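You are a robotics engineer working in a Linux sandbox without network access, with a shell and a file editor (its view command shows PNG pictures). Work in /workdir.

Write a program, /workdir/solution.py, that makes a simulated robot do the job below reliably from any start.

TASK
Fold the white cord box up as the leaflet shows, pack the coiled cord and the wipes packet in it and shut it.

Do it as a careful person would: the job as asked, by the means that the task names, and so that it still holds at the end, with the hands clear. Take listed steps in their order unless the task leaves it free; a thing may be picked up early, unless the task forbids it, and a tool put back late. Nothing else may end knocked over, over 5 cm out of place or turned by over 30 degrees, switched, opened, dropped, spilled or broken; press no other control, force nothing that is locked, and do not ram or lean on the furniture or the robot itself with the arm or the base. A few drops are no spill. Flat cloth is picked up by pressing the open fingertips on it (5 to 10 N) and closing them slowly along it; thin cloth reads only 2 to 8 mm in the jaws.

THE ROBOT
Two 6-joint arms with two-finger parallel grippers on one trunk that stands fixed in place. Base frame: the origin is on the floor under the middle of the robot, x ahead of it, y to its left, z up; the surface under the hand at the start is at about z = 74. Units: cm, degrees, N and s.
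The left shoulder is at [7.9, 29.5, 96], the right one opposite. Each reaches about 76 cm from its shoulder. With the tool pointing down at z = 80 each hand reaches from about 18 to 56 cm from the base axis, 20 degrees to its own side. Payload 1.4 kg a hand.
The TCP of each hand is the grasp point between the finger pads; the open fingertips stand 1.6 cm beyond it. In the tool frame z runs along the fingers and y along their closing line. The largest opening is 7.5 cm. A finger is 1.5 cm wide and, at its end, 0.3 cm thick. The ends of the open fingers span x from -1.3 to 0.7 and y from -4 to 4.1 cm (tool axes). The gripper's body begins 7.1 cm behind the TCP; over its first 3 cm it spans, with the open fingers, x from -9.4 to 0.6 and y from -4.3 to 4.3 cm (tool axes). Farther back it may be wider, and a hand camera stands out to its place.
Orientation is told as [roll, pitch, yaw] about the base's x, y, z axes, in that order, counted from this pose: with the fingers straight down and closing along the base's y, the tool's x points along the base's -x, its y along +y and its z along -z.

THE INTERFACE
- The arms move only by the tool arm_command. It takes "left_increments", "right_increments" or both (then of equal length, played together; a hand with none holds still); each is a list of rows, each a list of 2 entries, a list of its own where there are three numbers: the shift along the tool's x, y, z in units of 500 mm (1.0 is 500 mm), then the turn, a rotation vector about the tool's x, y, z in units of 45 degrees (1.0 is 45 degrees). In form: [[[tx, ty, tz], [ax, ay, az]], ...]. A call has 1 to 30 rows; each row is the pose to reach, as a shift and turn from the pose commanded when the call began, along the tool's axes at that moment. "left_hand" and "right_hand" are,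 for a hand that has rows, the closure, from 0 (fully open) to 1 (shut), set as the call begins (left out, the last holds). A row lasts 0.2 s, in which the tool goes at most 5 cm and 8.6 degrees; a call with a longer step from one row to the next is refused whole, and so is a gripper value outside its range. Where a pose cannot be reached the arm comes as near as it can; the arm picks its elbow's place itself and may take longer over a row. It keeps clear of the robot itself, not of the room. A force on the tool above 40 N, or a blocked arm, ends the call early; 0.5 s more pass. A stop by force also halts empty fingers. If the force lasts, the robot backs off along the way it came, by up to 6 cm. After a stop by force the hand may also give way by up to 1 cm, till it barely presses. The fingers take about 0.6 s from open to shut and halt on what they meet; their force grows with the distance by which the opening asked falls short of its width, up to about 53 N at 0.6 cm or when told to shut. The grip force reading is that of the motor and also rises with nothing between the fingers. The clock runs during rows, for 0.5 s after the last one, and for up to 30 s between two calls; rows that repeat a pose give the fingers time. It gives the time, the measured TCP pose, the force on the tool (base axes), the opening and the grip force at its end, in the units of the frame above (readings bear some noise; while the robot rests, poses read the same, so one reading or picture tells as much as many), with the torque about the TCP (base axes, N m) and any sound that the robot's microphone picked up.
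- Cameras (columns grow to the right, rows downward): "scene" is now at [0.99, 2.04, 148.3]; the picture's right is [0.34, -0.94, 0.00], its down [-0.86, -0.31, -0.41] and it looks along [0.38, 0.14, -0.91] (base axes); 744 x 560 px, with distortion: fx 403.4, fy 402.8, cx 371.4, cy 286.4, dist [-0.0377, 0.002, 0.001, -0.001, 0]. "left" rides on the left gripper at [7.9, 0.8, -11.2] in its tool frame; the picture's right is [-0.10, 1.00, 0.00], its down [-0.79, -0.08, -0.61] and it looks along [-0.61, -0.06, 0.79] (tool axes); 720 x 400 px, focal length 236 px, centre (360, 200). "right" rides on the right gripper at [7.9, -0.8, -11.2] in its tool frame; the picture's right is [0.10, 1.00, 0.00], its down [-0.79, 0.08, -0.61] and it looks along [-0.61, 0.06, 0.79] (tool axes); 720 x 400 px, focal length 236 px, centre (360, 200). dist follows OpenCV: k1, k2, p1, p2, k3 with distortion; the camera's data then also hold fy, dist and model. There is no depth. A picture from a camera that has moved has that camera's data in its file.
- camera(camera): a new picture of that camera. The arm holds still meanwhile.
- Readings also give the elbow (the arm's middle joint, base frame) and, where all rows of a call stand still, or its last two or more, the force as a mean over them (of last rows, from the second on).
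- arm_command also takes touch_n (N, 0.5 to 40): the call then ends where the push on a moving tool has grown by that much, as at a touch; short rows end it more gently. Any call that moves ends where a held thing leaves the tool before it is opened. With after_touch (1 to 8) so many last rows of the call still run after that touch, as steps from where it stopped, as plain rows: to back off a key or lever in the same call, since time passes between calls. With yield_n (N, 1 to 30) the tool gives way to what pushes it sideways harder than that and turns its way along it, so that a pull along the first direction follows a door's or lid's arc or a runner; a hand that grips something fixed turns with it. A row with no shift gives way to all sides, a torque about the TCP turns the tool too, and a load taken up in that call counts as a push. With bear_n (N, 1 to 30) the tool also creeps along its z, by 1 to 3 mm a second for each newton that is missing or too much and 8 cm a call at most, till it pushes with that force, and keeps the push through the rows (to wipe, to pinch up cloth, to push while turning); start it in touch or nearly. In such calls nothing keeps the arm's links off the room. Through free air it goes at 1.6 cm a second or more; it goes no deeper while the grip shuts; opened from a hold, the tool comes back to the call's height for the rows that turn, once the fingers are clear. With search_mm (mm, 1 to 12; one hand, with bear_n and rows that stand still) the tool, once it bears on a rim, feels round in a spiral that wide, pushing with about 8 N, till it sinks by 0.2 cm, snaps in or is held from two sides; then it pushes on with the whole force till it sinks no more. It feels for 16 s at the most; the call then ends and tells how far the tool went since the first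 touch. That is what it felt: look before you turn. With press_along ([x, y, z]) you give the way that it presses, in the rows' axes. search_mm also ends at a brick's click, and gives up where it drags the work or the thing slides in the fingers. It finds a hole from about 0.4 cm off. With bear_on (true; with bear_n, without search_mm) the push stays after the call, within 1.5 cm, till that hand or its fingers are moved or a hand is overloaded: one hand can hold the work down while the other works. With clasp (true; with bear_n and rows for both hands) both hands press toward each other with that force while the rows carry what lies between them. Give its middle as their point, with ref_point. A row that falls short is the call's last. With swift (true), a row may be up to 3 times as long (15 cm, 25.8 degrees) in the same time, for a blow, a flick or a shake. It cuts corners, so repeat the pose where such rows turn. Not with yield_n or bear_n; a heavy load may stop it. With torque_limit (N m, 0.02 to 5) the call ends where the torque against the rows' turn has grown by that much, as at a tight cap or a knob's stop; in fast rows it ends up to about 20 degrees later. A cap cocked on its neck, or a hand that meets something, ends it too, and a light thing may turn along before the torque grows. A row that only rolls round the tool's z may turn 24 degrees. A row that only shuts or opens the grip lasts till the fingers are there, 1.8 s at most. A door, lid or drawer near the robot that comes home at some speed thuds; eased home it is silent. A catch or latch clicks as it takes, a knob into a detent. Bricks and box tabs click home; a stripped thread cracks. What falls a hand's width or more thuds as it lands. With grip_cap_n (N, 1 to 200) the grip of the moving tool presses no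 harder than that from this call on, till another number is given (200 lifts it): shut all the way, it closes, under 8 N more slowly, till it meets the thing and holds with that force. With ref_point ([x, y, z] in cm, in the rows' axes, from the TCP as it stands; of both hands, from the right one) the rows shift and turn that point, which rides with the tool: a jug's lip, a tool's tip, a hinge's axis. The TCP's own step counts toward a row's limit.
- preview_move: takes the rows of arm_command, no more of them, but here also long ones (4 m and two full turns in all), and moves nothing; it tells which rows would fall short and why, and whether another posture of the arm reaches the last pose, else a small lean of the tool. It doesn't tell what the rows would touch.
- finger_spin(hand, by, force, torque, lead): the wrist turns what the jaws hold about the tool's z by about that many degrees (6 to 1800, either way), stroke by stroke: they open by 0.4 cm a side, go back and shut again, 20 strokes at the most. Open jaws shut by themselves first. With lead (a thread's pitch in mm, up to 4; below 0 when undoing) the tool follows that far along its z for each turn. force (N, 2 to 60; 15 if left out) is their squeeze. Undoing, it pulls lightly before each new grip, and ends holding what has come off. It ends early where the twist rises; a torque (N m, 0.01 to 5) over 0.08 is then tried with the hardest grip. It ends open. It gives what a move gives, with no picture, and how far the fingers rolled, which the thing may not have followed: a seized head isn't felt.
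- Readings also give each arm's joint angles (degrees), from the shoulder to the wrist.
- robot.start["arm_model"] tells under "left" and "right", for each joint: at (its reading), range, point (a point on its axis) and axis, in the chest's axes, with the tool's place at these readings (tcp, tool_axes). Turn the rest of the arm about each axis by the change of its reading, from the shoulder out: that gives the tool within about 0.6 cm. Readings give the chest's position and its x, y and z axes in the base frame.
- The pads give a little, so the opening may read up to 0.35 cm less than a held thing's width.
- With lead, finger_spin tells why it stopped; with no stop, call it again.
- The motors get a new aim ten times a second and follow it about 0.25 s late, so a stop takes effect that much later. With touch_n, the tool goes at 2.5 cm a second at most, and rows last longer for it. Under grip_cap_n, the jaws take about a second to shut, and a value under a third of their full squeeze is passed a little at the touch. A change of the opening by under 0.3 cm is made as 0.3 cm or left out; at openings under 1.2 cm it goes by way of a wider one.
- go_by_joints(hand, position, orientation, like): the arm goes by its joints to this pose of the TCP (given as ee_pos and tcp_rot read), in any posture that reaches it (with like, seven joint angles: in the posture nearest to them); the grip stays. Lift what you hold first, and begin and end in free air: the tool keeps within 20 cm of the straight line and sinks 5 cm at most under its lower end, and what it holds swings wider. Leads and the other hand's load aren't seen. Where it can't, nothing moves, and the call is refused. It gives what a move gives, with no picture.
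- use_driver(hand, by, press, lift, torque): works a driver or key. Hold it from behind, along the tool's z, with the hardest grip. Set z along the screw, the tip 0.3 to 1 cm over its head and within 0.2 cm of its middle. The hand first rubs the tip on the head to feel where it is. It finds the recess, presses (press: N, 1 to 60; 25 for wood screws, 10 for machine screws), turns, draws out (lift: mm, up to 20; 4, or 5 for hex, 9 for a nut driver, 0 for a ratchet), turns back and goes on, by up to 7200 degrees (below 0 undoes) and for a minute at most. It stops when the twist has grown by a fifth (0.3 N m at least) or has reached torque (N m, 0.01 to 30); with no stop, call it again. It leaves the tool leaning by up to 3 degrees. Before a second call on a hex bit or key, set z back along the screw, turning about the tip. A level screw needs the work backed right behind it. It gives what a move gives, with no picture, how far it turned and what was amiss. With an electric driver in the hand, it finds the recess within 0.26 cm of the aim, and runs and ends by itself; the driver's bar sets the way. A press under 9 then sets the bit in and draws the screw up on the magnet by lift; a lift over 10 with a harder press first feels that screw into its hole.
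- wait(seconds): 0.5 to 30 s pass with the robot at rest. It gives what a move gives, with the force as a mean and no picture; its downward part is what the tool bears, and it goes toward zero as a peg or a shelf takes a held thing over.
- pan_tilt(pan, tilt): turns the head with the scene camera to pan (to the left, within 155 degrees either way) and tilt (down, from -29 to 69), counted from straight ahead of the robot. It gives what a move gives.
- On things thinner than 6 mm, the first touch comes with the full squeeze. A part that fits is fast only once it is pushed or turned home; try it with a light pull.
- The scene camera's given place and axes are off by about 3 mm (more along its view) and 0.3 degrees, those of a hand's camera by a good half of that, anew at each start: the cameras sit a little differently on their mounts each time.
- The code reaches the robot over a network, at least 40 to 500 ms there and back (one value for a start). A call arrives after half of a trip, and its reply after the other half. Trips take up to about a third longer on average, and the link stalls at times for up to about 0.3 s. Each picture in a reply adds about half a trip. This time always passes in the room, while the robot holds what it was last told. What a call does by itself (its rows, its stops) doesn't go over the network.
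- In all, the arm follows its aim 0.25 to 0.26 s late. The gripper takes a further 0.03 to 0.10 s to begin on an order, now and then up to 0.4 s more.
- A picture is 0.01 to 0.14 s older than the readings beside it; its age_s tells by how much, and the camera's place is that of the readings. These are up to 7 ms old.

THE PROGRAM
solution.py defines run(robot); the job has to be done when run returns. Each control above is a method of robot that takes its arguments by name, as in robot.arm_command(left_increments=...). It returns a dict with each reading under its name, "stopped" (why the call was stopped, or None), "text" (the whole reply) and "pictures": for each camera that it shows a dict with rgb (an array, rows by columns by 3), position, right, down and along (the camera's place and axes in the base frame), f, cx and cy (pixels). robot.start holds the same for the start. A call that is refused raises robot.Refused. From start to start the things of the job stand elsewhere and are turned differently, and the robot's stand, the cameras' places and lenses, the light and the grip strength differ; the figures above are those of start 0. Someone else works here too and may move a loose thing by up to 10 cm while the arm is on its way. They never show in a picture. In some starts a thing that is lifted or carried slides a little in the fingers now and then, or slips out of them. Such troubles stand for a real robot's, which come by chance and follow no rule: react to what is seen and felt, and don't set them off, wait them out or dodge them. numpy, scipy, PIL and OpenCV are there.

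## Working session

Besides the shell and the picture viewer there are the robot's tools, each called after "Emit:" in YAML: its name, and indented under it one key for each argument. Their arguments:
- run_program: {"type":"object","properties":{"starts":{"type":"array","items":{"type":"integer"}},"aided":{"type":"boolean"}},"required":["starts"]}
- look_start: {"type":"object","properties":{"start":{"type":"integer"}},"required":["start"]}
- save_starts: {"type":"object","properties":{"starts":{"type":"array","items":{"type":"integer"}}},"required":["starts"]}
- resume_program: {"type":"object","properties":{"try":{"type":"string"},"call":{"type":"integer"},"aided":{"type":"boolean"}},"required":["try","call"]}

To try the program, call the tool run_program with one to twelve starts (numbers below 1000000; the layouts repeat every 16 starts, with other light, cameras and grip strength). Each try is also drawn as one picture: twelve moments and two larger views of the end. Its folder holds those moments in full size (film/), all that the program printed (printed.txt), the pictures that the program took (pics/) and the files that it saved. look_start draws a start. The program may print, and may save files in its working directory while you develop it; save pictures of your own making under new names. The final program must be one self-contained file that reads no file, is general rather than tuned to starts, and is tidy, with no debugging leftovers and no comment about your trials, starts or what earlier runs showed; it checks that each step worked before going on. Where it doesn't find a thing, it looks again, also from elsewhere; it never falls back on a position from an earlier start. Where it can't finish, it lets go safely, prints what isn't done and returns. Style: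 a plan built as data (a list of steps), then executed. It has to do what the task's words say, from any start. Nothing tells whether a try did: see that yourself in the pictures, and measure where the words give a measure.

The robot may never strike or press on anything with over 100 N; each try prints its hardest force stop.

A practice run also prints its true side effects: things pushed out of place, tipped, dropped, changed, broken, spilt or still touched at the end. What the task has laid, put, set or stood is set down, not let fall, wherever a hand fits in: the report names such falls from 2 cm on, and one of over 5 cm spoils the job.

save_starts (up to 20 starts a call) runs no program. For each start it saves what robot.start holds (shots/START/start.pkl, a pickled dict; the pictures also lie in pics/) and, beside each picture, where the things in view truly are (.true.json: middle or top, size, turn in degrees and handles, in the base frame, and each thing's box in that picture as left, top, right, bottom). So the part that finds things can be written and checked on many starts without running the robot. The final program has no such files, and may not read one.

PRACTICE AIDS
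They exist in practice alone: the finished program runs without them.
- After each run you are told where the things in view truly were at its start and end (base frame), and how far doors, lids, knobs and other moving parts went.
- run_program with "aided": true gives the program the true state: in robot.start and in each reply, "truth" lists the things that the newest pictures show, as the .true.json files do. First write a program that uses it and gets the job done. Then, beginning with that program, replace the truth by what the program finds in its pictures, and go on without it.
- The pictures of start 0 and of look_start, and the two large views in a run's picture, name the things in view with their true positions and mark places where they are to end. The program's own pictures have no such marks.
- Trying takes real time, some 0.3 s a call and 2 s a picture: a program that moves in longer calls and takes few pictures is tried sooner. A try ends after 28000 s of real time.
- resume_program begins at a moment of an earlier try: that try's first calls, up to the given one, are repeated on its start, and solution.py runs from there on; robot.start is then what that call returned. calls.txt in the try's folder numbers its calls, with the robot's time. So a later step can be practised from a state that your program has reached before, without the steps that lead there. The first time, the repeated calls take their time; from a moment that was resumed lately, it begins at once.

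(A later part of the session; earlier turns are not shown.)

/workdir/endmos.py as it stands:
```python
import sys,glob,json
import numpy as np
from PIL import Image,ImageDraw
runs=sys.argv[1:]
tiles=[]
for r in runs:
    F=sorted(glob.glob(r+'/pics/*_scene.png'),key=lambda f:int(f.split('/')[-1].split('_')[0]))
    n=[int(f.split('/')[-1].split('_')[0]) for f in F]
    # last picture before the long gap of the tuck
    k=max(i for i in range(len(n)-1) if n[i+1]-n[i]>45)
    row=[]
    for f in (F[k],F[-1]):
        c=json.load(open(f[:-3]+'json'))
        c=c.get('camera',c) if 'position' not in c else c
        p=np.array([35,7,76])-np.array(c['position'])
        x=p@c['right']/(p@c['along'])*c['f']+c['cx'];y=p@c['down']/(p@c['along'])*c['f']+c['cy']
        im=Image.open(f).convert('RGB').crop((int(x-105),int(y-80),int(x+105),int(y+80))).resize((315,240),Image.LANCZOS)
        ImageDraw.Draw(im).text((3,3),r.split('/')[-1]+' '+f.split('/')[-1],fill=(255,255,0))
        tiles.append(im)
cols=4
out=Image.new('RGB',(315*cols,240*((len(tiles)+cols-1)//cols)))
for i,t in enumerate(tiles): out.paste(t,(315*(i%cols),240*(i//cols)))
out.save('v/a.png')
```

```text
truly, at the start (base frame, cm): white cord box middle [36.4, -3.4, 74.1], turned -107.0 degrees; coiled cord middle [42.6, 20.0, 74.8], turned -80.0 degrees; white cord box inside top [36.6, -3.4, 74.3], turned -107.0 degrees; wipes packet middle [38.6, -26.6, 74.8], turned -45.0 degrees; white cord box left front ear middle [31.0, 9.4, 74.1], turned to -0.0 degrees (shut 90.0, open 0.0); white cord box left side middle [39.5, 6.9, 74.1], turned to -0.0 degrees (shut 90.0, open 0.0); white cord box front wall middle [28.1, -0.9, 74.1], turned to -0.0 degrees (shut 90.0, open 0.0); white cord box wall top middle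 [25.6, -0.2, 74.1], turned to -0.0 degrees (shut 90.0, open 0.0); white cord box inner wall middle [23.0, 0.6, 74.1], turned to 0.0 degrees (shut 90.0, open 0.0); white cord box right back ear middle [41.6, -16.1, 74.1], turned to 0.0 degrees (shut 90.0, open 0.0); white cord box right side middle [33.3, -13.7, 74.1], turned to -0.0 degrees (shut 90.0, open 0.0); white cord box left back ear middle [47.7, 4.5, 74.1], turned to 0.0 degrees (shut 90.0, open 0.0); white cord box back wall middle [44.7, -5.8, 74.1], turned to -0.0 degrees (shut 90.0, open 0.0); white cord box right lid wing middle [50.0, -17.5, 74.1], turned to 0.0 degrees (shut 90.0, open 0.0); white cord box right front ear middle [24.9, -11.2, 74.1], turned to -0.0 degrees (shut 90.0, open 0.0); orange plug middle [42.9, -43.6, 74.5], turned -90.0 degrees
truly, at the end (base frame, cm): coiled cord middle [36.4, 3.3, 75.1], turned 165.0 degrees; white cord box inside top [33.6, 3.4, 74.3], turned 0.0 degrees; orange patch cord middle [29.3, -46.0, 74.2]; orange plug middle [42.9, -43.6, 74.5], turned -90.0 degrees; orange plug middle [42.9, -48.4, 74.5], turned -90.0 degrees; blue patch cord middle [28.9, -55.4, 74.2]; blue plug middle [42.5, -53.0, 74.5], turned -90.0 degrees; white cord box back wall middle [33.5, 9.6, 76.5], turned to 87.4 degrees (shut 90.0, open 0.0); blue plug middle [42.5, -57.8, 74.5], turned -90.0 degrees; white cord box lid middle [33.6, 3.9, 78.7], turned to 93.7 degrees (shut 90.0, open 0.0); white cord box left lid wing middle [25.5, 3.6, 77.0], turned to 87.7 degrees (shut 90.0, open 0.0); teal plug middle [42.9, -62.4, 74.5], turned -90.0 degrees; white cord box left side middle [25.1, 3.2, 76.5], turned to 89.4 degrees (shut 90.0, open 0.0); light source middle [56.8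, -56.0, 78.6], turned -90.0 degrees; white cord box wall top middle [33.6, -2.7, 78.9], turned to 83.4 degrees (shut 90.0, open 0.0); white cord box right lid wing middle [41.6, 3.8, 77.0], turned to 88.3 degrees (shut 90.0, open 0.0)
truly, parts that move: white cord box left front ear turns from 90 (shut) to 0 (open) degrees: -0 at the start, -9.7 to 163.4 on the way, 89.6 at the end; white cord box left side turns from 90 (shut) to 0 (open) degrees: -0 at the start, -0.2 to 139.2 on the way, 89.4 at the end; white cord box front wall turns from 90 (shut) to 0 (open) degrees: -0 at the start, -0.2 to 93.3 on the way, 89.4 at the end; white cord box wall top turns from 90 (shut) to 0 (open) degrees: -0 at the start, -0 to 98 on the way, 83.4 at the end; white cord box inner wall turns from 90 (shut) to 0 (open) degrees: 0 at the start, 0 to 107.9 on the way, 95.7 at the end; white cord box right back ear turns from 90 (shut) to 0 (open) degrees: 0 at the start, -7.8 to 161.8 on the way, 89.3 at the end; white cord box right side turns from 90 (shut) to 0 (open) degrees: -0 at the start, -0 to 138.3 on the way, 89.4 at the end; white cord box left back ear turns from 90 (shut) to 0 (open) degrees: 0 at the start, -9.7 to 161.9 on the way, 89.3 at the end
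Could not pack the cord: the hand does not hold the cord.
The box is folded, packed and shut.

start 139: the program ran to its end; ended at 1213 s after 836 calls; force stops 0; side effects: none; picture: runs/095_start139/film.png
truly, at the start (base frame, cm): white cord box middle [29.5, -6.8, 74.1], turned -79.0 degrees; coiled cord middle [46.8, 16.6, 74.8], turned 171.0 degrees; white cord box inside top [29.6, -6.8, 74.3], turned -79.0 degrees; wipes packet middle [26.5, -30.4, 74.8], turned 140.0 degrees; white cord box right side middle [31.6, -17.3, 74.1], turned to -0.0 degrees (shut 90.0, open 0.0); white cord box right front ear middle [22.9, -19.1, 74.1], turned to -0.0 degrees (shut 90.0, open 0.0); white cord box right back ear middle [40.0, -15.6, 74.1], turned to 0.0 degrees (shut 90.0, open 0.0); white cord box front wall middle [21.0, -8.5, 74.1], turned to -0.0 degrees (shut 90.0, open 0.0); white cord box wall top middle [18.4, -9.0, 74.1], turned to -0.0 degrees (shut 90.0, open 0.0); white cord box back wall middle [37.9, -5.1, 74.1], turned to -0.0 degrees (shut 90.0, open 0.0); white cord box right lid wing middle [48.1, -12.9, 74.1], turned to 0.0 degrees (shut 90.0, open 0.0); orange patch cord middle [29.3, -46.0, 74.2]; orange plug middle [42.9, -43.6, 74.5], turned -90.0 degrees; white cord box lid middle [45.9, -3.5, 74.1], turned to -0.0 degrees (shut 90.0, open 0.0); orange plug middle [42.9, -48.4, 74.5], turned -90.0 degrees; white cord box left side middle [27.3, 3.8, 74.1], turned to 0.0 degrees (shut 90.0, open 0.0)
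truly, at the end (base frame, cm): coiled cord middle [36.1, 3.3, 75.1], turned -15.0 degrees; white cord box inside top [33.2, 3.4, 74.3], turned -1.0 degrees; wipes packet middle [28.2, 2.7, 75.1], turned -92.0 degrees; orange patch cord middle [29.3, -46.0, 74.2]; orange plug middle [42.9, -43.6, 74.5], turned -90.0 degrees; orange plug middle [42.9, -48.4, 74.5], turned -90.0 degrees; blue patch cord middle [28.9, -55.4, 74.2]; blue plug middle [42.5, -53.0, 74.5], turned -90.0 degrees; white cord box back wall middle [33.3, 9.6, 76.5], turned to 87.4 degrees (shut 90.0, open 0.0); blue plug middle [42.5, -57.8, 74.5], turned -90.0 degrees; white cord box lid middle [33.2, 3.9, 78.7], turned to 94.0 degrees (shut 90.0, open 0.0); white cord box left lid wing middle [25.2, 3.7, 77.0], turned to 88.2 degrees (shut 90.0, open 0.0); teal plug middle [42.9, -62.4, 74.5], turned -90.0 degrees; white cord box wall top middle [33.1, -2.8, 78.9], turned to 82.2 degrees (shut 90.0, open 0.0); white cord box left side middle [24.8, 3.3, 76.5], turned to 89.4 degrees (shut 90.0, open 0.0); light source middle [56.8, -56.0, 78.6], turned -90.0 degrees
truly, parts that move: white cord box right side turns from 90 (shut) to 0 (open) degrees: -0 at the start, -0 to 137.6 on the way, 89.4 at the end; white cord box right front ear turns from 90 (shut) to 0 (open) degrees: -0 at the start, -6.4 to 156.4 on the way, 89.6 at the end; white cord box right back ear turns from 90 (shut) to 0 (open) degrees: 0 at the start, -6.4 to 160.8 on the way, 89.3 at the end; white cord box front wall turns from 90 (shut) to 0 (open) degrees: -0 at the start, -0 to 93.5 on the way, 89.4 at the end; white cord box wall top turns from 90 (shut) to 0 (open) degrees: -0 at the start, -0 to 98.2 on the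 way, 82.2 at the end; white cord box back wall turns from 90 (shut) to 0 (open) degrees: -0 at the start, -12.6 to 90.5 on the way, 87.4 at the end; white cord box right lid wing turns from 90 (shut) to 0 (open) degrees: 0 at the start, -0.5 to 148.9 on the way, 87.7 at the end; white cord box lid turns from 90 (shut) to 0 (open) degrees: -0 at the start, -6.2 to 94 on the way, 94 at the end
The box is folded, packed and shut.

start 140: the program ran to its end; ended at 1154 s after 815 calls; force stops 0; side effects: none; picture: runs/095_start140/film.png
truly, at the start (base frame, cm): white cord box middle [33.0, 5.1, 74.1], turned -98.0 degrees; coiled cord middle [42.6, 23.3, 74.8], turned 98.0 degrees; white cord box inside top [33.1, 5.1, 74.3], turned -98.0 degrees; wipes packet middle [34.7, -21.9, 74.8], turned 41.0 degrees; white cord box right front ear middle [22.7, -4.3, 74.1], turned to -0.0 degrees (shut 90.0, open 0.0); white cord box right side middle [31.5, -5.6, 74.1], turned to 0.0 degrees (shut 90.0, open 0.0); white cord box left front ear middle [25.7, 17.0, 74.1], turned to -0.0 degrees (shut 90.0, open 0.0); white cord box left side middle [34.5, 15.8, 74.1], turned to 0.0 degrees (shut 90.0, open 0.0); white cord box front wall middle [24.4, 6.3, 74.1], turned to -0.0 degrees (shut 90.0, open 0.0); white cord box right back ear middle [40.0, -6.7, 74.1], turned to 0.0 degrees (shut 90.0, open 0.0); white cord box wall top middle [21.8, 6.7, 74.1], turned to -0.0 degrees (shut 90.0, open 0.0); white cord box inner wall middle [19.2, 7.0, 74.1], turned to -0.0 degrees (shut 90.0, open 0.0); white cord box left back ear middle [43.0, 14.6, 74.1], turned to 0.0 degrees (shut 90.0, open 0.0); white cord box back wall middle [41.5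, 3.9, 74.1], turned to -0.0 degrees (shut 90.0, open 0.0); white cord box right lid wing middle [48.5, -6.8, 74.1], turned to 0.0 degrees (shut 90.0, open 0.0); white cord box lid middle [49.5, 2.8, 74.1], turned to -0.0 degrees (shut 90.0, open 0.0)
truly, at the end (base frame, cm): coiled cord middle [36.6, 3.8, 75.1], turned -16.0 degrees; white cord box inside top [33.8, 3.8, 74.3], turned -1.0 degrees; orange patch cord middle [34.3, -36.0, 74.2]; blue patch cord middle [33.9, -45.4, 74.2]; orange plug middle [47.9, -33.6, 74.5], turned -90.0 degrees; orange plug middle [47.9, -38.4, 74.5], turned -90.0 degrees; blue plug middle [47.5, -43.0, 74.5], turned -90.0 degrees; blue plug middle [47.5, -47.8, 74.5], turned -90.0 degrees; white cord box back wall middle [33.8, 10.0, 76.5], turned to 87.4 degrees (shut 90.0, open 0.0); teal plug middle [47.9, -52.4, 74.5], turned -90.0 degrees; white cord box lid middle [33.8, 4.3, 78.7], turned to 94.3 degrees (shut 90.0, open 0.0); white cord box left lid wing middle [25.8, 4.2, 76.9], turned to 88.3 degrees (shut 90.0, open 0.0); white cord box left side middle [25.3, 3.7, 76.5], turned to 89.5 degrees (shut 90.0, open 0.0); light source middle [61.8, -46.0, 78.6], turned -90.0 degrees; white cord box wall top middle [33.7, -2.3, 78.9], turned to 83.4 degrees (shut 90.0, open 0.0); white cord box right lid wing middle [41.8, 4.0, 76.9], turned to 88.6 degrees (shut 90.0, open 0.0)
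truly, parts that move: white cord box right front ear turns from 90 (shut) to 0 (open) degrees: -0 at the start, -6 to 155.8 on the way, 89.6 at the end; white cord box right side turns from 90 (shut) to 0 (open) degrees: 0 at the start, 0 to 137.4 on the way, 89.5 at the end; white cord box left front ear turns from 90 (shut) to 0 (open) degrees: -0 at the start, -6.8 to 163.7 on the way, 89.6 at the end; white cord box left side turns from 90 (shut) to 0 (open) degrees: 0 at the start, -0.2 to 137.8 on the way, 89.5 at the end; white cord box front wall turns from 90 (shut) to 0 (open) degrees: -0 at the start, -0 to 96.3 on the way, 89.4 at the end; white cord box right back ear turns from 90 (shut) to 0 (open) degrees: 0 at the start, -5.9 to 159.2 on the way, 89.3 at the end; white cord box wall top turns from 90 (shut) to 0 (open) degrees: -0 at the start, -0 to 98 on the way, 83.4 at the end; white cord box inner wall turns from 90 (shut) to 0 (open) degrees: -0 at the start, -0 to 109.3 on the way, 95.7 at the end
The box is folded, packed and shut.

start 141: the program ran to its end; ended at 1158 s after 879 calls; force stops 0; side effects: none; picture: runs/095_start141/film.png
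truly, at the start (base frame, cm): white cord box middle [33.7, -0.2, 74.1], turned -86.0 degrees; coiled cord middle [42.0, 29.0, 74.8], turned -109.0 degrees; white cord box inside top [33.8, -0.2, 74.3], turned -86.0 degrees; wipes packet middle [37.1, -25.8, 74.8], turned 27.0 degrees; white cord box right side middle [34.4, -10.9, 74.1], turned to -0.0 degrees (shut 90.0, open 0.0); white cord box right front ear middle [25.5, -11.5, 74.1], turned to -0.0 degrees (shut 90.0, open 0.0); white cord box left side middle [32.9, 10.6, 74.1], turned to -0.0 degrees (shut 90.0, open 0.0); white cord box left back ear middle [41.5, 11.1, 74.1], turned to 0.0 degrees (shut 90.0, open 0.0); white cord box front wall middle [25.0, -0.8, 74.1], turned to -0.0 degrees (shut 90.0, open 0.0); white cord box right back ear middle [42.9, -10.3, 74.1], turned to 0.0 degrees (shut 90.0, open 0.0); white cord box wall top middle [22.4, -0.9, 74.1], turned to -0.0 degrees (shut 90.0, open 0.0); white cord box left front ear middle [24.1, 10.0, 74.1], turned to -0.0 degrees (shut 90.0, open 0.0); white cord box inner wall middle [19.7, -1.1, 74.1], turned to 0.0 degrees (shut 90.0, open 0.0); white cord box back wall middle [42.3, 0.4, 74.1], turned to -0.0 degrees (shut 90.0, open 0.0); white cord box left lid wing middle [50.0, 10.6, 74.1], turned to 0.0 degrees (shut 90.0, open 0.0); white cord box right lid wing middle [51.3, -8.7, 74.1], turned to 0.0 degrees (shut 90.0, open 0.0)
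truly, at the end (base frame, cm): coiled cord middle [37.2, 3.5, 75.1], turned 162.0 degrees; white cord box inside top [34.5, 3.4, 74.3], turned 0.0 degrees; orange patch cord middle [29.3, -41.0, 74.2]; orange plug middle [42.9, -38.6, 74.5], turned -90.0 degrees; orange plug middle [42.9, -43.4, 74.5], turned -90.0 degrees; blue patch cord middle [28.9, -50.4, 74.2]; blue plug middle [42.5, -48.0, 74.5], turned -90.0 degrees; blue plug middle [42.5, -52.8, 74.5], turned -90.0 degrees; white cord box back wall middle [34.5, 9.6, 76.5], turned to 87.4 degrees (shut 90.0, open 0.0); teal plug middle [42.9, -57.4, 74.5], turned -90.0 degrees; light source middle [56.8, -51.0, 78.6], turned -90.0 degrees; white cord box lid middle [34.5, 3.9, 78.6], turned to 94.7 degrees (shut 90.0, open 0.0); white cord box left lid wing middle [26.5, 3.7, 76.9], turned to 89.1 degrees (shut 90.0, open 0.0); white cord box left side middle [26.1, 3.2, 76.5], turned to 89.6 degrees (shut 90.0, open 0.0); white cord box wall top middle [34.5, -2.8, 78.9], turned to 80.3 degrees (shut 90.0, open 0.0); white cord box right lid wing middle [42.5, 3.7, 76.9], turned to 88.5 degrees (shut 90.0, open 0.0)
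truly, parts that move: white cord box right side turns from 90 (shut) to 0 (open) degrees: -0 at the start, -0 to 137.2 on the way, 89.6 at the end; white cord box right front ear turns from 90 (shut) to 0 (open) degrees: -0 at the start, -5.6 to 158.6 on the way, 89.6 at the end; white cord box left side turns from 90 (shut) to 0 (open) degrees: -0 at the start, -0.2 to 139.4 on the way, 89.6 at the end; white cord box left back ear turns from 90 (shut) to 0 (open) degrees: 0 at the start, -10.1 to 162.8 on the way, 89.3 at the end; white cord box front wall turns from 90 (shut) to 0 (open) degrees: -0 at the start, -0 to 93.2 on the way, 89.5 at the end; white cord box right back ear turns from 90 (shut) to 0 (open) degrees: 0 at the start, -5.6 to 158.9 on the way, 89.3 at the end; white cord box wall top turns from 90 (shut) to 0 (open) degrees: -0 at the start, -0 to 97.7 on the way, 80.3 at the end; white cord box left front ear turns from 90 (shut) to 0 (open) degrees: -0 at the start, -10.1 to 163.6 on the way, 89.6 at the end
The box is folded, packed and shut.

start 142: the program ran to its end; ended at 1290 s after 962 calls; force stops 0; side effects: none; picture: runs/095_start142/film.png
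truly, at the start (base frame, cm): white cord box middle [28.1, 5.0, 74.1], turned -97.0 degrees; coiled cord middle [41.5, 25.6, 74.8], turned 137.0 degrees; white cord box inside top [28.2, 5.0, 74.3], turned -97.0 degrees; wipes packet middle [34.0, -15.7, 74.8], turned -133.0 degrees; blue patch cord middle [28.9, -45.4, 74.2]; orange patch cord middle [29.3, -36.0, 74.2]; blue plug middle [42.5, -43.0, 74.5], turned -90.0 degrees; blue plug middle [42.5, -47.8, 74.5], turned -90.0 degrees; orange plug middle [42.9, -38.4, 74.5], turned -90.0 degrees; white cord box left side middle [29.4, 15.7, 74.1], turned to 0.0 degrees (shut 90.0, open 0.0); white cord box left back ear middle [37.9, 14.6, 74.1], turned to 0.0 degrees (shut 90.0, open 0.0); orange plug middle [42.9, -33.6, 74.5], turned -90.0 degrees; teal plug middle [42.9, -52.4, 74.5], turned -90.0 degrees; white cord box left front ear middle [20.7, 16.8, 74.1], turned to -0.0 degrees (shut 90.0, open 0.0); white cord box left lid wing middle [46.2, 12.5, 74.1], turned to 0.0 degrees (shut 90.0, open 0.0); white cord box back wall middle [36.6, 3.9, 74.1], turned to -0.0 degrees (shut 90.0, open 0.0)
truly, at the end (base frame, cm): white cord box middle [33.2, 3.8, 74.1], turned 0.0 degrees; coiled cord middle [36.2, 3.9, 75.1], turned -12.0 degrees; white cord box inside top [33.2, 3.9, 74.3], turned 0.0 degrees; wipes packet middle [28.4, 3.2, 75.1], turned -90.0 degrees; orange patch cord middle [29.3, -36.0, 74.2]; blue patch cord middle [28.9, -45.4, 74.2]; orange plug middle [42.9, -33.6, 74.5], turned -90.0 degrees; orange plug middle [42.9, -38.4, 74.5], turned -90.0 degrees; blue plug middle [42.5, -43.0, 74.5], turned -90.0 degrees; blue plug middle [42.5, -47.8, 74.5], turned -90.0 degrees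; teal plug middle [42.9, -52.4, 74.5], turned -90.0 degrees; white cord box back wall middle [33.2, 10.1, 76.5], turned to 88.9 degrees (shut 90.0, open 0.0); white cord box left back ear middle [27.4, 9.7, 76.5], turned to 89.5 degrees (shut 90.0, open 0.0); white cord box right back ear middle [38.9, 9.7, 76.5], turned to 89.5 degrees (shut 90.0, open 0.0); light source middle [56.8, -46.0, 78.6], turned -90.0 degrees; white cord box lid middle [33.2, 4.4, 78.6], turned to 93.7 degrees (shut 90.0, open 0.0)
truly, parts that move: white cord box left side turns from 90 (shut) to 0 (open) degrees: 0 at the start, -0.2 to 140 on the way, 89.5 at the end; white cord box left back ear turns from 90 (shut) to 0 (open) degrees: 0 at the start, -11.4 to 162 on the way, 89.5 at the end; white cord box left front ear turns from 90 (shut) to 0 (open) degrees: -0 at the start, -11.5 to 163.1 on the way, 89.6 at the end; white cord box left lid wing turns from 90 (shut) to 0 (open) degrees: 0 at the start, 0 to 149.4 on the way, 88.8 at the end; white cord box back wall turns from 90 (shut) to 0 (open) degrees: -0 at the start, -10.7 to 90.5 on the way, 88.9 at the end; white cord box lid turns from 90 (shut) to 0 (open) degrees: -0 at the start, -6.7 to 93.7 on the way, 93.7 at the end; white cord box lid flap turns from 90 (shut) to 0 (open) degrees: 0 at the start, -15.5 to 113 on the way, 86.3 at the end; white cord box right back ear turns from 90 (shut) to 0 (open) degrees: 0 at the start, -9.1 to 163.4 on the way, 89.5 at the end
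Could not pack the wipes: the hand does not hold the wipes.
The box is folded, packed and shut.

start 143: the program ran to its end; ended at 1117 s after 840 calls; force stops 0; side effects: none; picture: runs/095_start143/film.png
truly, at the start (base frame, cm): white cord box middle [33.9, 4.4, 74.1], turned -108.0 degrees; coiled cord middle [43.9, 28.2, 74.8], turned -123.0 degrees; white cord box inside top [34.0, 4.3, 74.3], turned -108.0 degrees; wipes packet middle [33.1, -24.5, 74.8], turned 44.0 degrees; white cord box right side middle [30.5, -5.8, 74.1], turned to 0.0 degrees (shut 90.0, open 0.0); white cord box right back ear middle [38.7, -8.5, 74.1], turned to 0.0 degrees (shut 90.0, open 0.0); white cord box right front ear middle [22.1, -3.1, 74.1], turned to -0.0 degrees (shut 90.0, open 0.0); white cord box left front ear middle [28.8, 17.4, 74.1], turned to -0.0 degrees (shut 90.0, open 0.0); white cord box right lid wing middle [47.0, -10.1, 74.1], turned to 0.0 degrees (shut 90.0, open 0.0); white cord box back wall middle [42.1, 1.7, 74.1], turned to -0.0 degrees (shut 90.0, open 0.0); white cord box left side middle [37.2, 14.6, 74.1], turned to -0.0 degrees (shut 90.0, open 0.0); white cord box front wall middle [25.7, 7.1, 74.1], turned to -0.0 degrees (shut 90.0, open 0.0); white cord box wall top middle [23.1, 7.9, 74.1], turned to -0.0 degrees (shut 90.0, open 0.0); white cord box inner wall middle [20.6, 8.7, 74.1], turned to -0.0 degrees (shut 90.0, open 0.0); white cord box lid middle [49.8, -0.8, 74.1], turned to -0.0 degrees (shut 90.0, open 0.0); white cord box left back ear middle [45.4, 12.0, 74.1], turned to 0.0 degrees (shut 90.0, open 0.0)
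truly, at the end (base frame, cm): coiled cord middle [36.9, 4.0, 75.1], turned 158.0 degrees; white cord box inside top [34.3, 3.9, 74.3], turned 0.0 degrees; orange patch cord middle [34.3, -41.0, 74.2]; blue patch cord middle [33.9, -50.4, 74.2]; orange plug middle [47.9, -38.6, 74.5], turned -90.0 degrees; orange plug middle [47.9, -43.4, 74.5], turned -90.0 degrees; blue plug middle [47.5, -48.0, 74.5], turned -90.0 degrees; white cord box back wall middle [34.3, 10.1, 76.5], turned to 87.4 degrees (shut 90.0, open 0.0); blue plug middle [47.5, -52.8, 74.5], turned -90.0 degrees; white cord box lid middle [34.3, 4.5, 78.8], turned to 93.5 degrees (shut 90.0, open 0.0); teal plug middle [47.9, -57.4, 74.5], turned -90.0 degrees; white cord box left lid wing middle [26.3, 4.2, 77.0], turned to 89.0 degrees (shut 90.0, open 0.0); white cord box left side middle [25.9, 3.8, 76.5], turned to 89.4 degrees (shut 90.0, open 0.0); white cord box wall top middle [34.3, -2.2, 78.9], turned to 82.9 degrees (shut 90.0, open 0.0); white cord box right lid wing middle [42.3, 4.2, 77.0], turned to 88.3 degrees (shut 90.0, open 0.0); white cord box front wall middle [34.3, -2.5, 76.5], turned to 89.4 degrees (shut 90.0, open 0.0)
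truly, parts that move: white cord box right side turns from 90 (shut) to 0 (open) degrees: 0 at the start, 0 to 139.1 on the way, 89.4 at the end; white cord box right back ear turns from 90 (shut) to 0 (open) degrees: 0 at the start, -9.6 to 156.1 on the way, 89.3 at the end; white cord box right front ear turns from 90 (shut) to 0 (open) degrees: -0 at the start, -9.6 to 157.5 on the way, 89.6 at the end; white cord box left front ear turns from 90 (shut) to 0 (open) degrees: -0 at the start, -7.4 to 163.5 on the way, 89.6 at the end; white cord box right lid wing turns from 90 (shut) to 0 (open) degrees: 0 at the start, -0.6 to 148.6 on the way, 88.3 at the end; white cord box back wall turns from 90 (shut) to 0 (open) degrees: -0 at the start, -11.8 to 90.5 on the way, 87.4 at the end; white cord box left side turns from 90 (shut) to 0 (open) degrees: -0 at the start, -0.2 to 138.1 on the way, 89.4 at the end; white cord box front wall turns from 90 (shut) to 0 (open) degrees: -0 at the start, -0 to 92.9 on the way, 89.4 at the end
The box is folded, packed and shut.
```

```bash
cd /workdir && cmp solution.py final.py && echo same && python3 endmos.py runs/095_start* && ls -la v/a.png && for d in runs/095_start*; do echo $d; cat $d/printed.txt; done
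```

```text
same
-rw-r--r-- 1 agent agent 1888500 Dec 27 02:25 v/a.png
runs/095_start135
The box is folded, packed and shut.
runs/095_start136
The box is folded, packed and shut.
runs/095_start137
The box is folded, packed and shut.
runs/095_start138
Could not pack the cord: the hand does not hold the cord.
The box is folded, packed and shut.
runs/095_start139
The box is folded, packed and shut.
runs/095_start140
The box is folded, packed and shut.
runs/095_start141
The box is folded, packed and shut.
runs/095_start142
Could not pack the wipes: the hand does not hold the wipes.
The box is folded, packed and shut.
runs/095_start143
The box is folded, packed and shut.
runs/095_start144
The box is folded, packed and shut.
runs/095_start160
The box is folded, packed and shut.
runs/095_start166
The box is folded, packed and shut.
```

View /workdir/v/a.png

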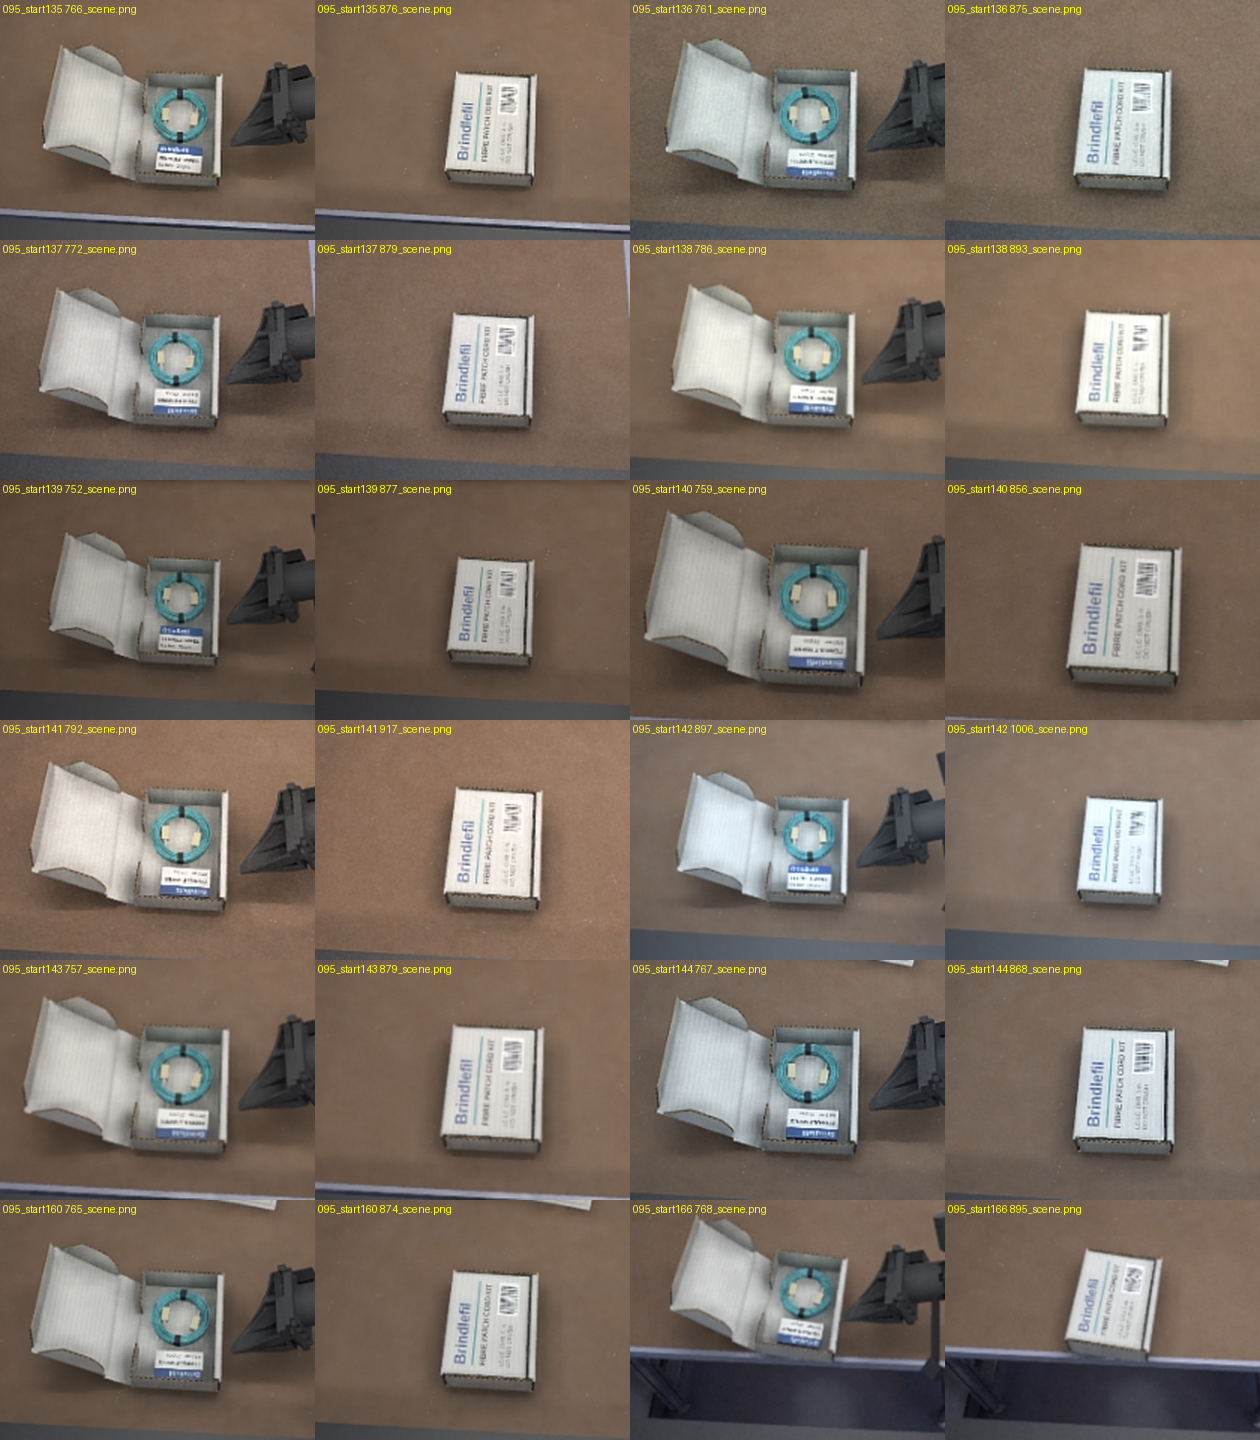

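```bash
cd /workdir && ls runs/095_start138 runs/095_start138/film; ls runs/095_start138/pics | grep png | tr '\n' ' '; echo; ls runs/095_start142/pics | grep png | tr '\n' ' '; echo; cat mos.py; sed -n 1,200p src/h_pack.py
```

```text
runs/095_start138:
calls.txt
film
film.png
pics
printed.txt
solution.py

runs/095_start138/film:
00_0s.png
01_163s.png
02_419s.png
03_545s.png
04_626s.png
05_877s.png
06_898s.png
07_991s.png
08_1050s.png
09_1114s.png
10_1214s.png
11_1247s.png
000_left.png 000_right.png 000_scene.png 004_scene.png 005_scene.png 006_scene.png 009_left.png 013_left.png 016_left.png 020_left.png 024_left.png 027_left.png 031_scene.png 039_scene.png 042_right.png 046_right.png 049_right.png 053_right.png 056_right.png 060_right.png 064_scene.png 072_scene.png 077_left.png 095_scene.png 099_right.png 118_scene.png 120_scene.png 131_scene.png 132_scene.png 135_left.png 139_left.png 142_left.png 146_left.png 149_scene.png 150_scene.png 151_scene.png 154_right.png 157_right.png 161_right.png 164_right.png 168_scene.png 169_scene.png 171_scene.png 174_scene.png 195_scene.png 206_scene.png 207_scene.png 209_scene.png 212_scene.png 230_scene.png 242_scene.png 243_scene.png 245_scene.png 255_scene.png 257_scene.png 260_scene.png 289_scene.png 290_scene.png 292_scene.png 295_scene.png 324_scene.png 325_scene.png 327_scene.png 339_scene.png 341_scene.png 344_scene.png 372_scene.png 373_scene.png 375_scene.png 378_scene.png 410_scene.png 411_scene.png 414_scene.png 427_scene.png 529_scene.png 531_scene.png 542_scene.png 545_scene.png 558_scene.png 571_scene.png 572_scene.png 574_scene.png 577_scene.png 617_scene.png 618_scene.png 620_scene.png 623_scene.png 671_scene.png 672_scene.png 674_scene.png 685_scene.png 687_scene.png 690_scene.png 712_scene.png 713_scene.png 717_left.png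 731_scene.png 733_left.png 735_right.png 739_left.png 749_scene.png 758_scene.png 759_scene.png 763_right.png 775_scene.png 782_scene.png 783_scene.png 784_scene.png 786_scene.png 882_scene.png 893_scene.png 
000_left.png 000_right.png 000_scene.png 004_scene.png 005_scene.png 007_left.png 008_scene.png 011_left.png 015_left.png 018_left.png 022_left.png 025_left.png 029_left.png 032_scene.png 040_scene.png 043_right.png 047_right.png 050_right.png 054_right.png 057_right.png 061_right.png 064_scene.png 072_scene.png 076_left.png 093_scene.png 095_left.png 1006_scene.png 100_right.png 118_scene.png 120_scene.png 133_scene.png 134_scene.png 137_left.png 140_left.png 144_left.png 147_left.png 151_scene.png 152_scene.png 153_scene.png 156_right.png 159_right.png 163_right.png 166_right.png 170_scene.png 171_scene.png 175_right.png 178_right.png 202_scene.png 204_scene.png 207_scene.png 228_scene.png 239_scene.png 240_scene.png 244_right.png 247_right.png 263_scene.png 265_scene.png 268_scene.png 294_scene.png 306_scene.png 307_scene.png 311_right.png 314_right.png 333_scene.png 335_scene.png 338_scene.png 364_scene.png 365_scene.png 367_scene.png 370_scene.png 399_scene.png 400_scene.png 402_scene.png 414_scene.png 418_right.png 421_right.png 442_scene.png 444_scene.png 447_scene.png 479_scene.png 480_scene.png 482_scene.png 485_scene.png 517_scene.png 518_scene.png 521_scene.png 535_scene.png 645_scene.png 647_scene.png 660_scene.png 663_scene.png 677_scene.png 690_scene.png 691_scene.png 693_scene.png 696_scene.png 728_scene.png 729_scene.png 731_scene.png 734_scene.png 778_scene.png 779_scene.png 781_scene.png 793_scene.png 795_scene.png 798_scene.png 822_scene.png 823_scene.png 827_left.png 839_scene.png 849_scene.png 850_scene.png 854_right.png 864_scene.png 866_left.png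 868_right.png 872_right.png 875_right.png 886_scene.png 893_scene.png 894_scene.png 895_scene.png 897_scene.png 989_scene.png 
import sys,glob
from PIL import Image,ImageDraw
# usage: mos.py cols scale files...
cols=int(sys.argv[1]);sc=float(sys.argv[2]);F=sys.argv[3:]
ims=[]
for f in F:
    im=Image.open(f).convert('RGB')
    if im.size==(720,400): im=im.rotate(180)
    im=im.resize((int(im.width*sc),int(im.height*sc)),Image.LANCZOS); ImageDraw.Draw(im).text((3,3),f.split('/')[-1],fill=(255,255,0)); ims.append(im)
w=max(i.width for i in ims);rows=[ims[k:k+cols] for k in range(0,len(ims),cols)]
H=sum(max(i.height for i in r) for r in rows)
out=Image.new('RGB',(w*cols,H));y=0
for r in rows:
    for k,i in enumerate(r): out.paste(i,(k*w,y))
    y+=max(i.height for i in r)
out.save('/workdir/v/a.png')


# ---------------------------------------------------------------- carrying and packing

SIGHTS = (((2, 6, 10), (0, 0, 0)), ((6, 10, 5), (-35, 0, 0)), ((-2, 9, 4.5), (-25, -10, -40)),
          ((2, 2, 4.5), (-20, 0, 30)), ((-2, 3, 4.5), (-10, -15, 0)), ((8, 6, 4.5), (-10, -20, -20)))
STEEP_SIGHTS = (((-1, 12, 6), (-55, 0, 0)), ((-3, 6, 4), (0, 0, 45)), ((1, 7, 4), (0, 0, -90)), ((1, 5, 4), (0, 0, -150)))
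PAD_GIVE = 0.13                             # cm, of fingertips that hold the card down
CLASPS = (4.0, -4.5)                        # where along its sides the flat blank may be clasped


class Thing:
    """What goes in the box: which hand takes it, where and how (in its own frame), and its place in the box."""

    def __init__(self, side, tip, pitch, opening, width, leeway, half_size, shows, parking, packed):
        self.side, self.tip, self.pitch = side, tip, pitch
        self.opening, self.width, self.leeway = opening, width, leeway      # to take it, holding it, and more to leave it
        self.footprint = np.array([(x, y, 0) for x in (-1, 0, 1) for y in (-1, 0, 1)]) * (*half_size, 0)
        self.shows = shows                                                  # square cm of its colour, at the least
        self.parking, self.packed = parking, packed


THINGS = {
    "cord": Thing("left", (0, -CORD_RADIUS, 0.3), 0, 4.0, CORD_WALL, 1.0, (4.2, 4.2), 15, (47, 42), flat_pose(0.6, -2.9, 180, CARD)),
    "wipes": Thing("right", (0, 0, 0.45), -10, 6.5, WIPES_SIZE[1], 0.5, (3.5, 3.3), 2, (52, -22),
                   pose((-0.3, 5.0, 2 * CARD), turn((1, 0, 0), 9))),
}
CORD_LIMIT = -3.25                          # with its middle any nearer to the right side, the cord lies under the lid's wing


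def working_places(table):
    """Where the box stands for each stage, so that it is on the mat and both hands reach it."""
    x = max(34, table.near + 7)
    return {"flat": flat_pose(np.clip(33, table.near + 4, table.far - 27.4), max(0, table.right + 21), 0, TABLE_Z),
            "sideways": flat_pose(x, -1, 90, TABLE_Z),
            "farther out": flat_pose(max(x, 43.5), -8, 97, TABLE_Z),
            "packing": flat_pose(x, 3.85 + 0.3 * (x - 34), 90 - 1.3 * (x - 34), TABLE_Z)}


class Job(Folder):
    """Lays out the work, moves the box between its working places, and packs it."""

    def __init__(self, robot):
        super().__init__(robot)
        self.table = None
        self.places = {}
        self.loose = list(THINGS)
        self.taken_from = None              # (hand, tool pose) while the cord or the wipes are held

    def survey(self):
        self.rig.move({side: [Spot(ASIDE[side])] for side in HANDS}, step=4)
        self.locate()
        self.rig.camera_lift += camera_lift(self.view, self.box)
        self.locate()
        self.table = Table(self.view, self.box)
        self.places = working_places(self.table)
        for name in THINGS:
            self.find(name)

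    def sight_hand(self, side, sights):
        """The arm's readings are some degrees off: learn by how much from the hand's pictures of the flat blank."""
        self.locate()
        before, arm = self.box, self.rig.arms[side]
        frame = flat_pose(*np.clip(self.box[:2, 3], (35, -3), (41, 6)), 0, TABLE_Z) @ mirror(side)
        known, served = len(arm.sightings), 0
        for tip, angles in sights:
            tool = self.leant(side, frame @ finger_pose(tip, rpy(*angles)) @ mirror(side), 20)
            if tool is not None:
                self.follow(side, [tool], grips={side: 7.5}, step=4, swing=8)
                served += self.rig.sight(side, self.box, {})
        self.aside()
        self.locate()
        if not close_to(before, self.box, 0.2, 0.5):
            del arm.sightings[known:]
            raise Failure("the blank has been moved")
        expect(served >= len(sights) - 2, "the %s hand's camera does not make out the blank" % side)

    def gauge_hand(self, side):
        """Pictures tell where the hand's camera is, and a touch on the blank how far the fingertips are from that."""
        self.sight_hand(side, SIGHTS)
        arm, handy = self.rig.arms[side], apply(inverse(self.box), (37, 8 * SIGN[side], TABLE_Z + CARD))
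        self.bear_down(side, Spot(finger_pose(apply(self.box, np.clip(handy, (-8, -5, 0), (15, 5, 1))), lean()), (0, 0, -14)))
        depth = CARD - PAD_GIVE - tip_height(arm.true_pose())
        self.aside()
        expect(abs(depth) < 1, "the %s fingertips have not met the blank" % side)
        arm.shift_camera(depth)

    # ------------------------------------------------------------ the box

    def arrange(self, place):
        """See that the box stands at a working place, with nothing lying in the way of the work to come."""
        goal = self.places[place]
        for _ in range(7):
            self.locate()
            if any(self.clear_away(name, place) for name in self.loose):
                continue
            if close_to(self.box, goal, 2.0, 4.5):
                return
            if self.angles.get("right side", 0) < 45:
                self.carry_blank(goal)
            elif self.angles.get("inner wall", 0) < 70:
                self.slide_box(goal, self.side_grip(0), 3.5, 200)
            else:
                self.slide_box(goal, self.front_grip(), 4, 20)
            self.aside()
        raise Failure("the box does not come to its working place")

    def way(self, start, goal):
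        """The box's poses from one place to another, kept off the leaflet."""
        way = between(start, goal, 0.8, 2)
        ends = [max(corners[:, 0].max() for corners in panel_corners(box, self.angles)) for box in [start] + way]
        far = max(self.table.far - 1, ends[0], ends[-1])
        return [pose((min(0, far - end), 0, 0)) @ box for box, end in zip(way, ends[1:])]

    def carry_blank(self, goal):
        """Clasp the flat blank by two opposite edges and carry it as far toward the goal as the hands reach."""
        def grip(side, box, clasp, gap, height):
            twist = -0.4 * SIGN[side] * heading(box)
            return mirror(side) @ finger_pose((clasp, 13.27 + gap, height), lean(-5, 0, twist)) @ mirror(side)

        def fits(box, clasp, most):
            tools = {side: box @ grip(side, box, clasp, 0, 1.2) for side in HANDS}
            return all(self.leant(side, shift @ tool, most) is not None for side, tool in tools.items() for shift in (np.eye(4), nearer))

        def carries(most):
            """Each clasp and way that moves the blank with the hands leaning no more than this."""
            found = [(clasp, list(takewhile(lambda box: fits(box, clasp, most), [self.box] + way))) for clasp in CLASPS for way in ways]
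            return [(clasp, way) for clasp, way in found if len(way) > 1]

        def clasping(side, box, gap, height):
            """At all heights the hand leans as it must at the lowest."""
            rotation = self.within_reach(side, nearer @ box @ grip(side, box, clasp, 0, 1.2))[:3, :3]
            return self.within_reach(side, finger_pose(apply(box @ grip(side, box, clasp, gap, height), (0, 0, TIP)), rotation))

        def go(spots, **options):
            """spots: (the blank's pose, gap, height, inward push, downward push)"""
            self.rig.move({side: [Spot(clasping(side, box, gap, height), box[:3, :3] @ (0, -SIGN[side] * inward, -downward))
                                  for box, gap, height, inward, downward in spots] for side in HANDS}, **options)
        nearer = pose((-1.5, 0, -1.5))
        abreast = pose((0, goal[1, 3] - self.box[1, 3], 0)) @ self.box
        ways = self.way(self.box, goal), self.way(self.box, abreast) + self.way(abreast, goal)
        choices = carries(20) or carries(28) or carries(38)
        expect(choices, "the hands cannot clasp the blank where it lies")
        clasp, way = min(choices, key=lambda choice: len(between(choice[1][-1], goal, 0.8, 2)))
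        self.approach({side: [grip(side, self.box, clasp, 1, 7)] for side in HANDS}, 0)
        start, end = self.box, way[-1]
        go([(start, 1, 1.5, 0, 0)])
        self.rig.settle(*HANDS)
        go([(start, 0.7, -0.1, 0, 4), (start, 0, -0.1, 8, 4), (start, 0, 1.2, 8, 0)], step=0.4)
        squeeze = (self.rig.tip_error("right") - self.rig.tip_error("left")) @ start[:3, 1]
        expect(squeeze < 4, "a fingertip has missed the blank's edge")
        go([(box, 0, 1.2, 8, 0) for box in way[1:]])
        go([(end, 0, 0.3, 8, 0), (end, 0.3, 0.3, 0, 0), (end, 1, 0.6, 0, 0)], step=0.4)
        self.box = end

    def slide_box(self, goal, grip, opening, force):
        self.take_wall("right", grip, opening, force)
        self.follow("right", [self.within_reach("right", up(0.35) @ box @ grip) for box in [self.box] + self.way(self.box, goal)])
        self.follow("right", [self.within_reach("right", goal @ grip)])
        self.rig.grip("right", opening - 0.5, grip_cap_n=200)
        self.box = goal

    # ------------------------------------------------------------ the cord and the wipes

    def spot_thing(self, name, view, lift=0.0):
        """The thing's pose in a view, turned to suit the hand that takes it; or None."""
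        found = find_cord(view, lift) if name == "cord" else find_wipes(view, self.table.cells, lift)
        return found if found is None or -85 < heading(found) < 95 else found @ flat_pose(0, 0, 180)

    def find(self, name):
        """Look in the last picture, then through the hands, then with the head turned."""
        views = chain([self.view], map(self.rig.hand_view, HANDS), map(self.rig.scene_view, HEAD_TURNS[::-1]))
        found = next((found for found in (self.spot_thing(name, view) for view in views) if found is not None), None)
        expect(found is not None, "the %s cannot be seen" % name)
        return found

    def clear_away(self, name, place):
        """Move a thing out of the space that the card and the hands will sweep. Tells if it had to be moved."""
        thing, lying, boxes = THINGS[name], self.find(name), [self.box]
        for goal in [place] + ["sideways"] * (place == "flat"):
            boxes += self.way(boxes[-1], self.places[goal])
        hands = apply(self.places["flat"], [(-20, 29, 0), (13, 29, 0), (13, -29, 0), (-20, -29, 0)])
        swept = on_map([hands] + [corners for box in boxes[::2] for corners in panel_corners(box, self.angles)])
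        bare = find_mat(self.view) | self.table.verge | (np.linalg.norm(MAP - lying[:3, 3], axis=2) < 6.5)
        room = np.minimum(distance_to(swept | (MAP[..., 0] < 29)), distance_to(~bare) + bare)
        sites = MAP[np.linalg.norm(MAP[..., :2] - thing.parking, axis=2) < 22]
        sites = sites[np.linalg.norm(sites[:, :2] - self.rig.arms[thing.side].points[0, :2], axis=1) < 49.5]
        clearances = np.minimum(look_up(room, sites[:, None] + thing.footprint).min(axis=1), 3.5)
        best = np.argmax(clearances - 0.03 * np.linalg.norm(sites[:, :2] - thing.parking, axis=1))
        if look_up(room, apply(lying, thing.footprint)).min() > min(1.5, clearances[best] - 1):
            return False
        grip = self.pick_up(name, lying, 0)
        self.put_down(name, pose(sites[best]) @ grip, thing.opening)
        return True

    def pick_up(self, name, lying, pitch):
        """Gives the tool's pose in the thing's frame."""
        thing = THINGS[name]
        side, grip = thing.side, finger_pose(thing.tip, lean(0, pitch))
        self.come_over(side, lying @ grip, grips={side: thing.opening})
```

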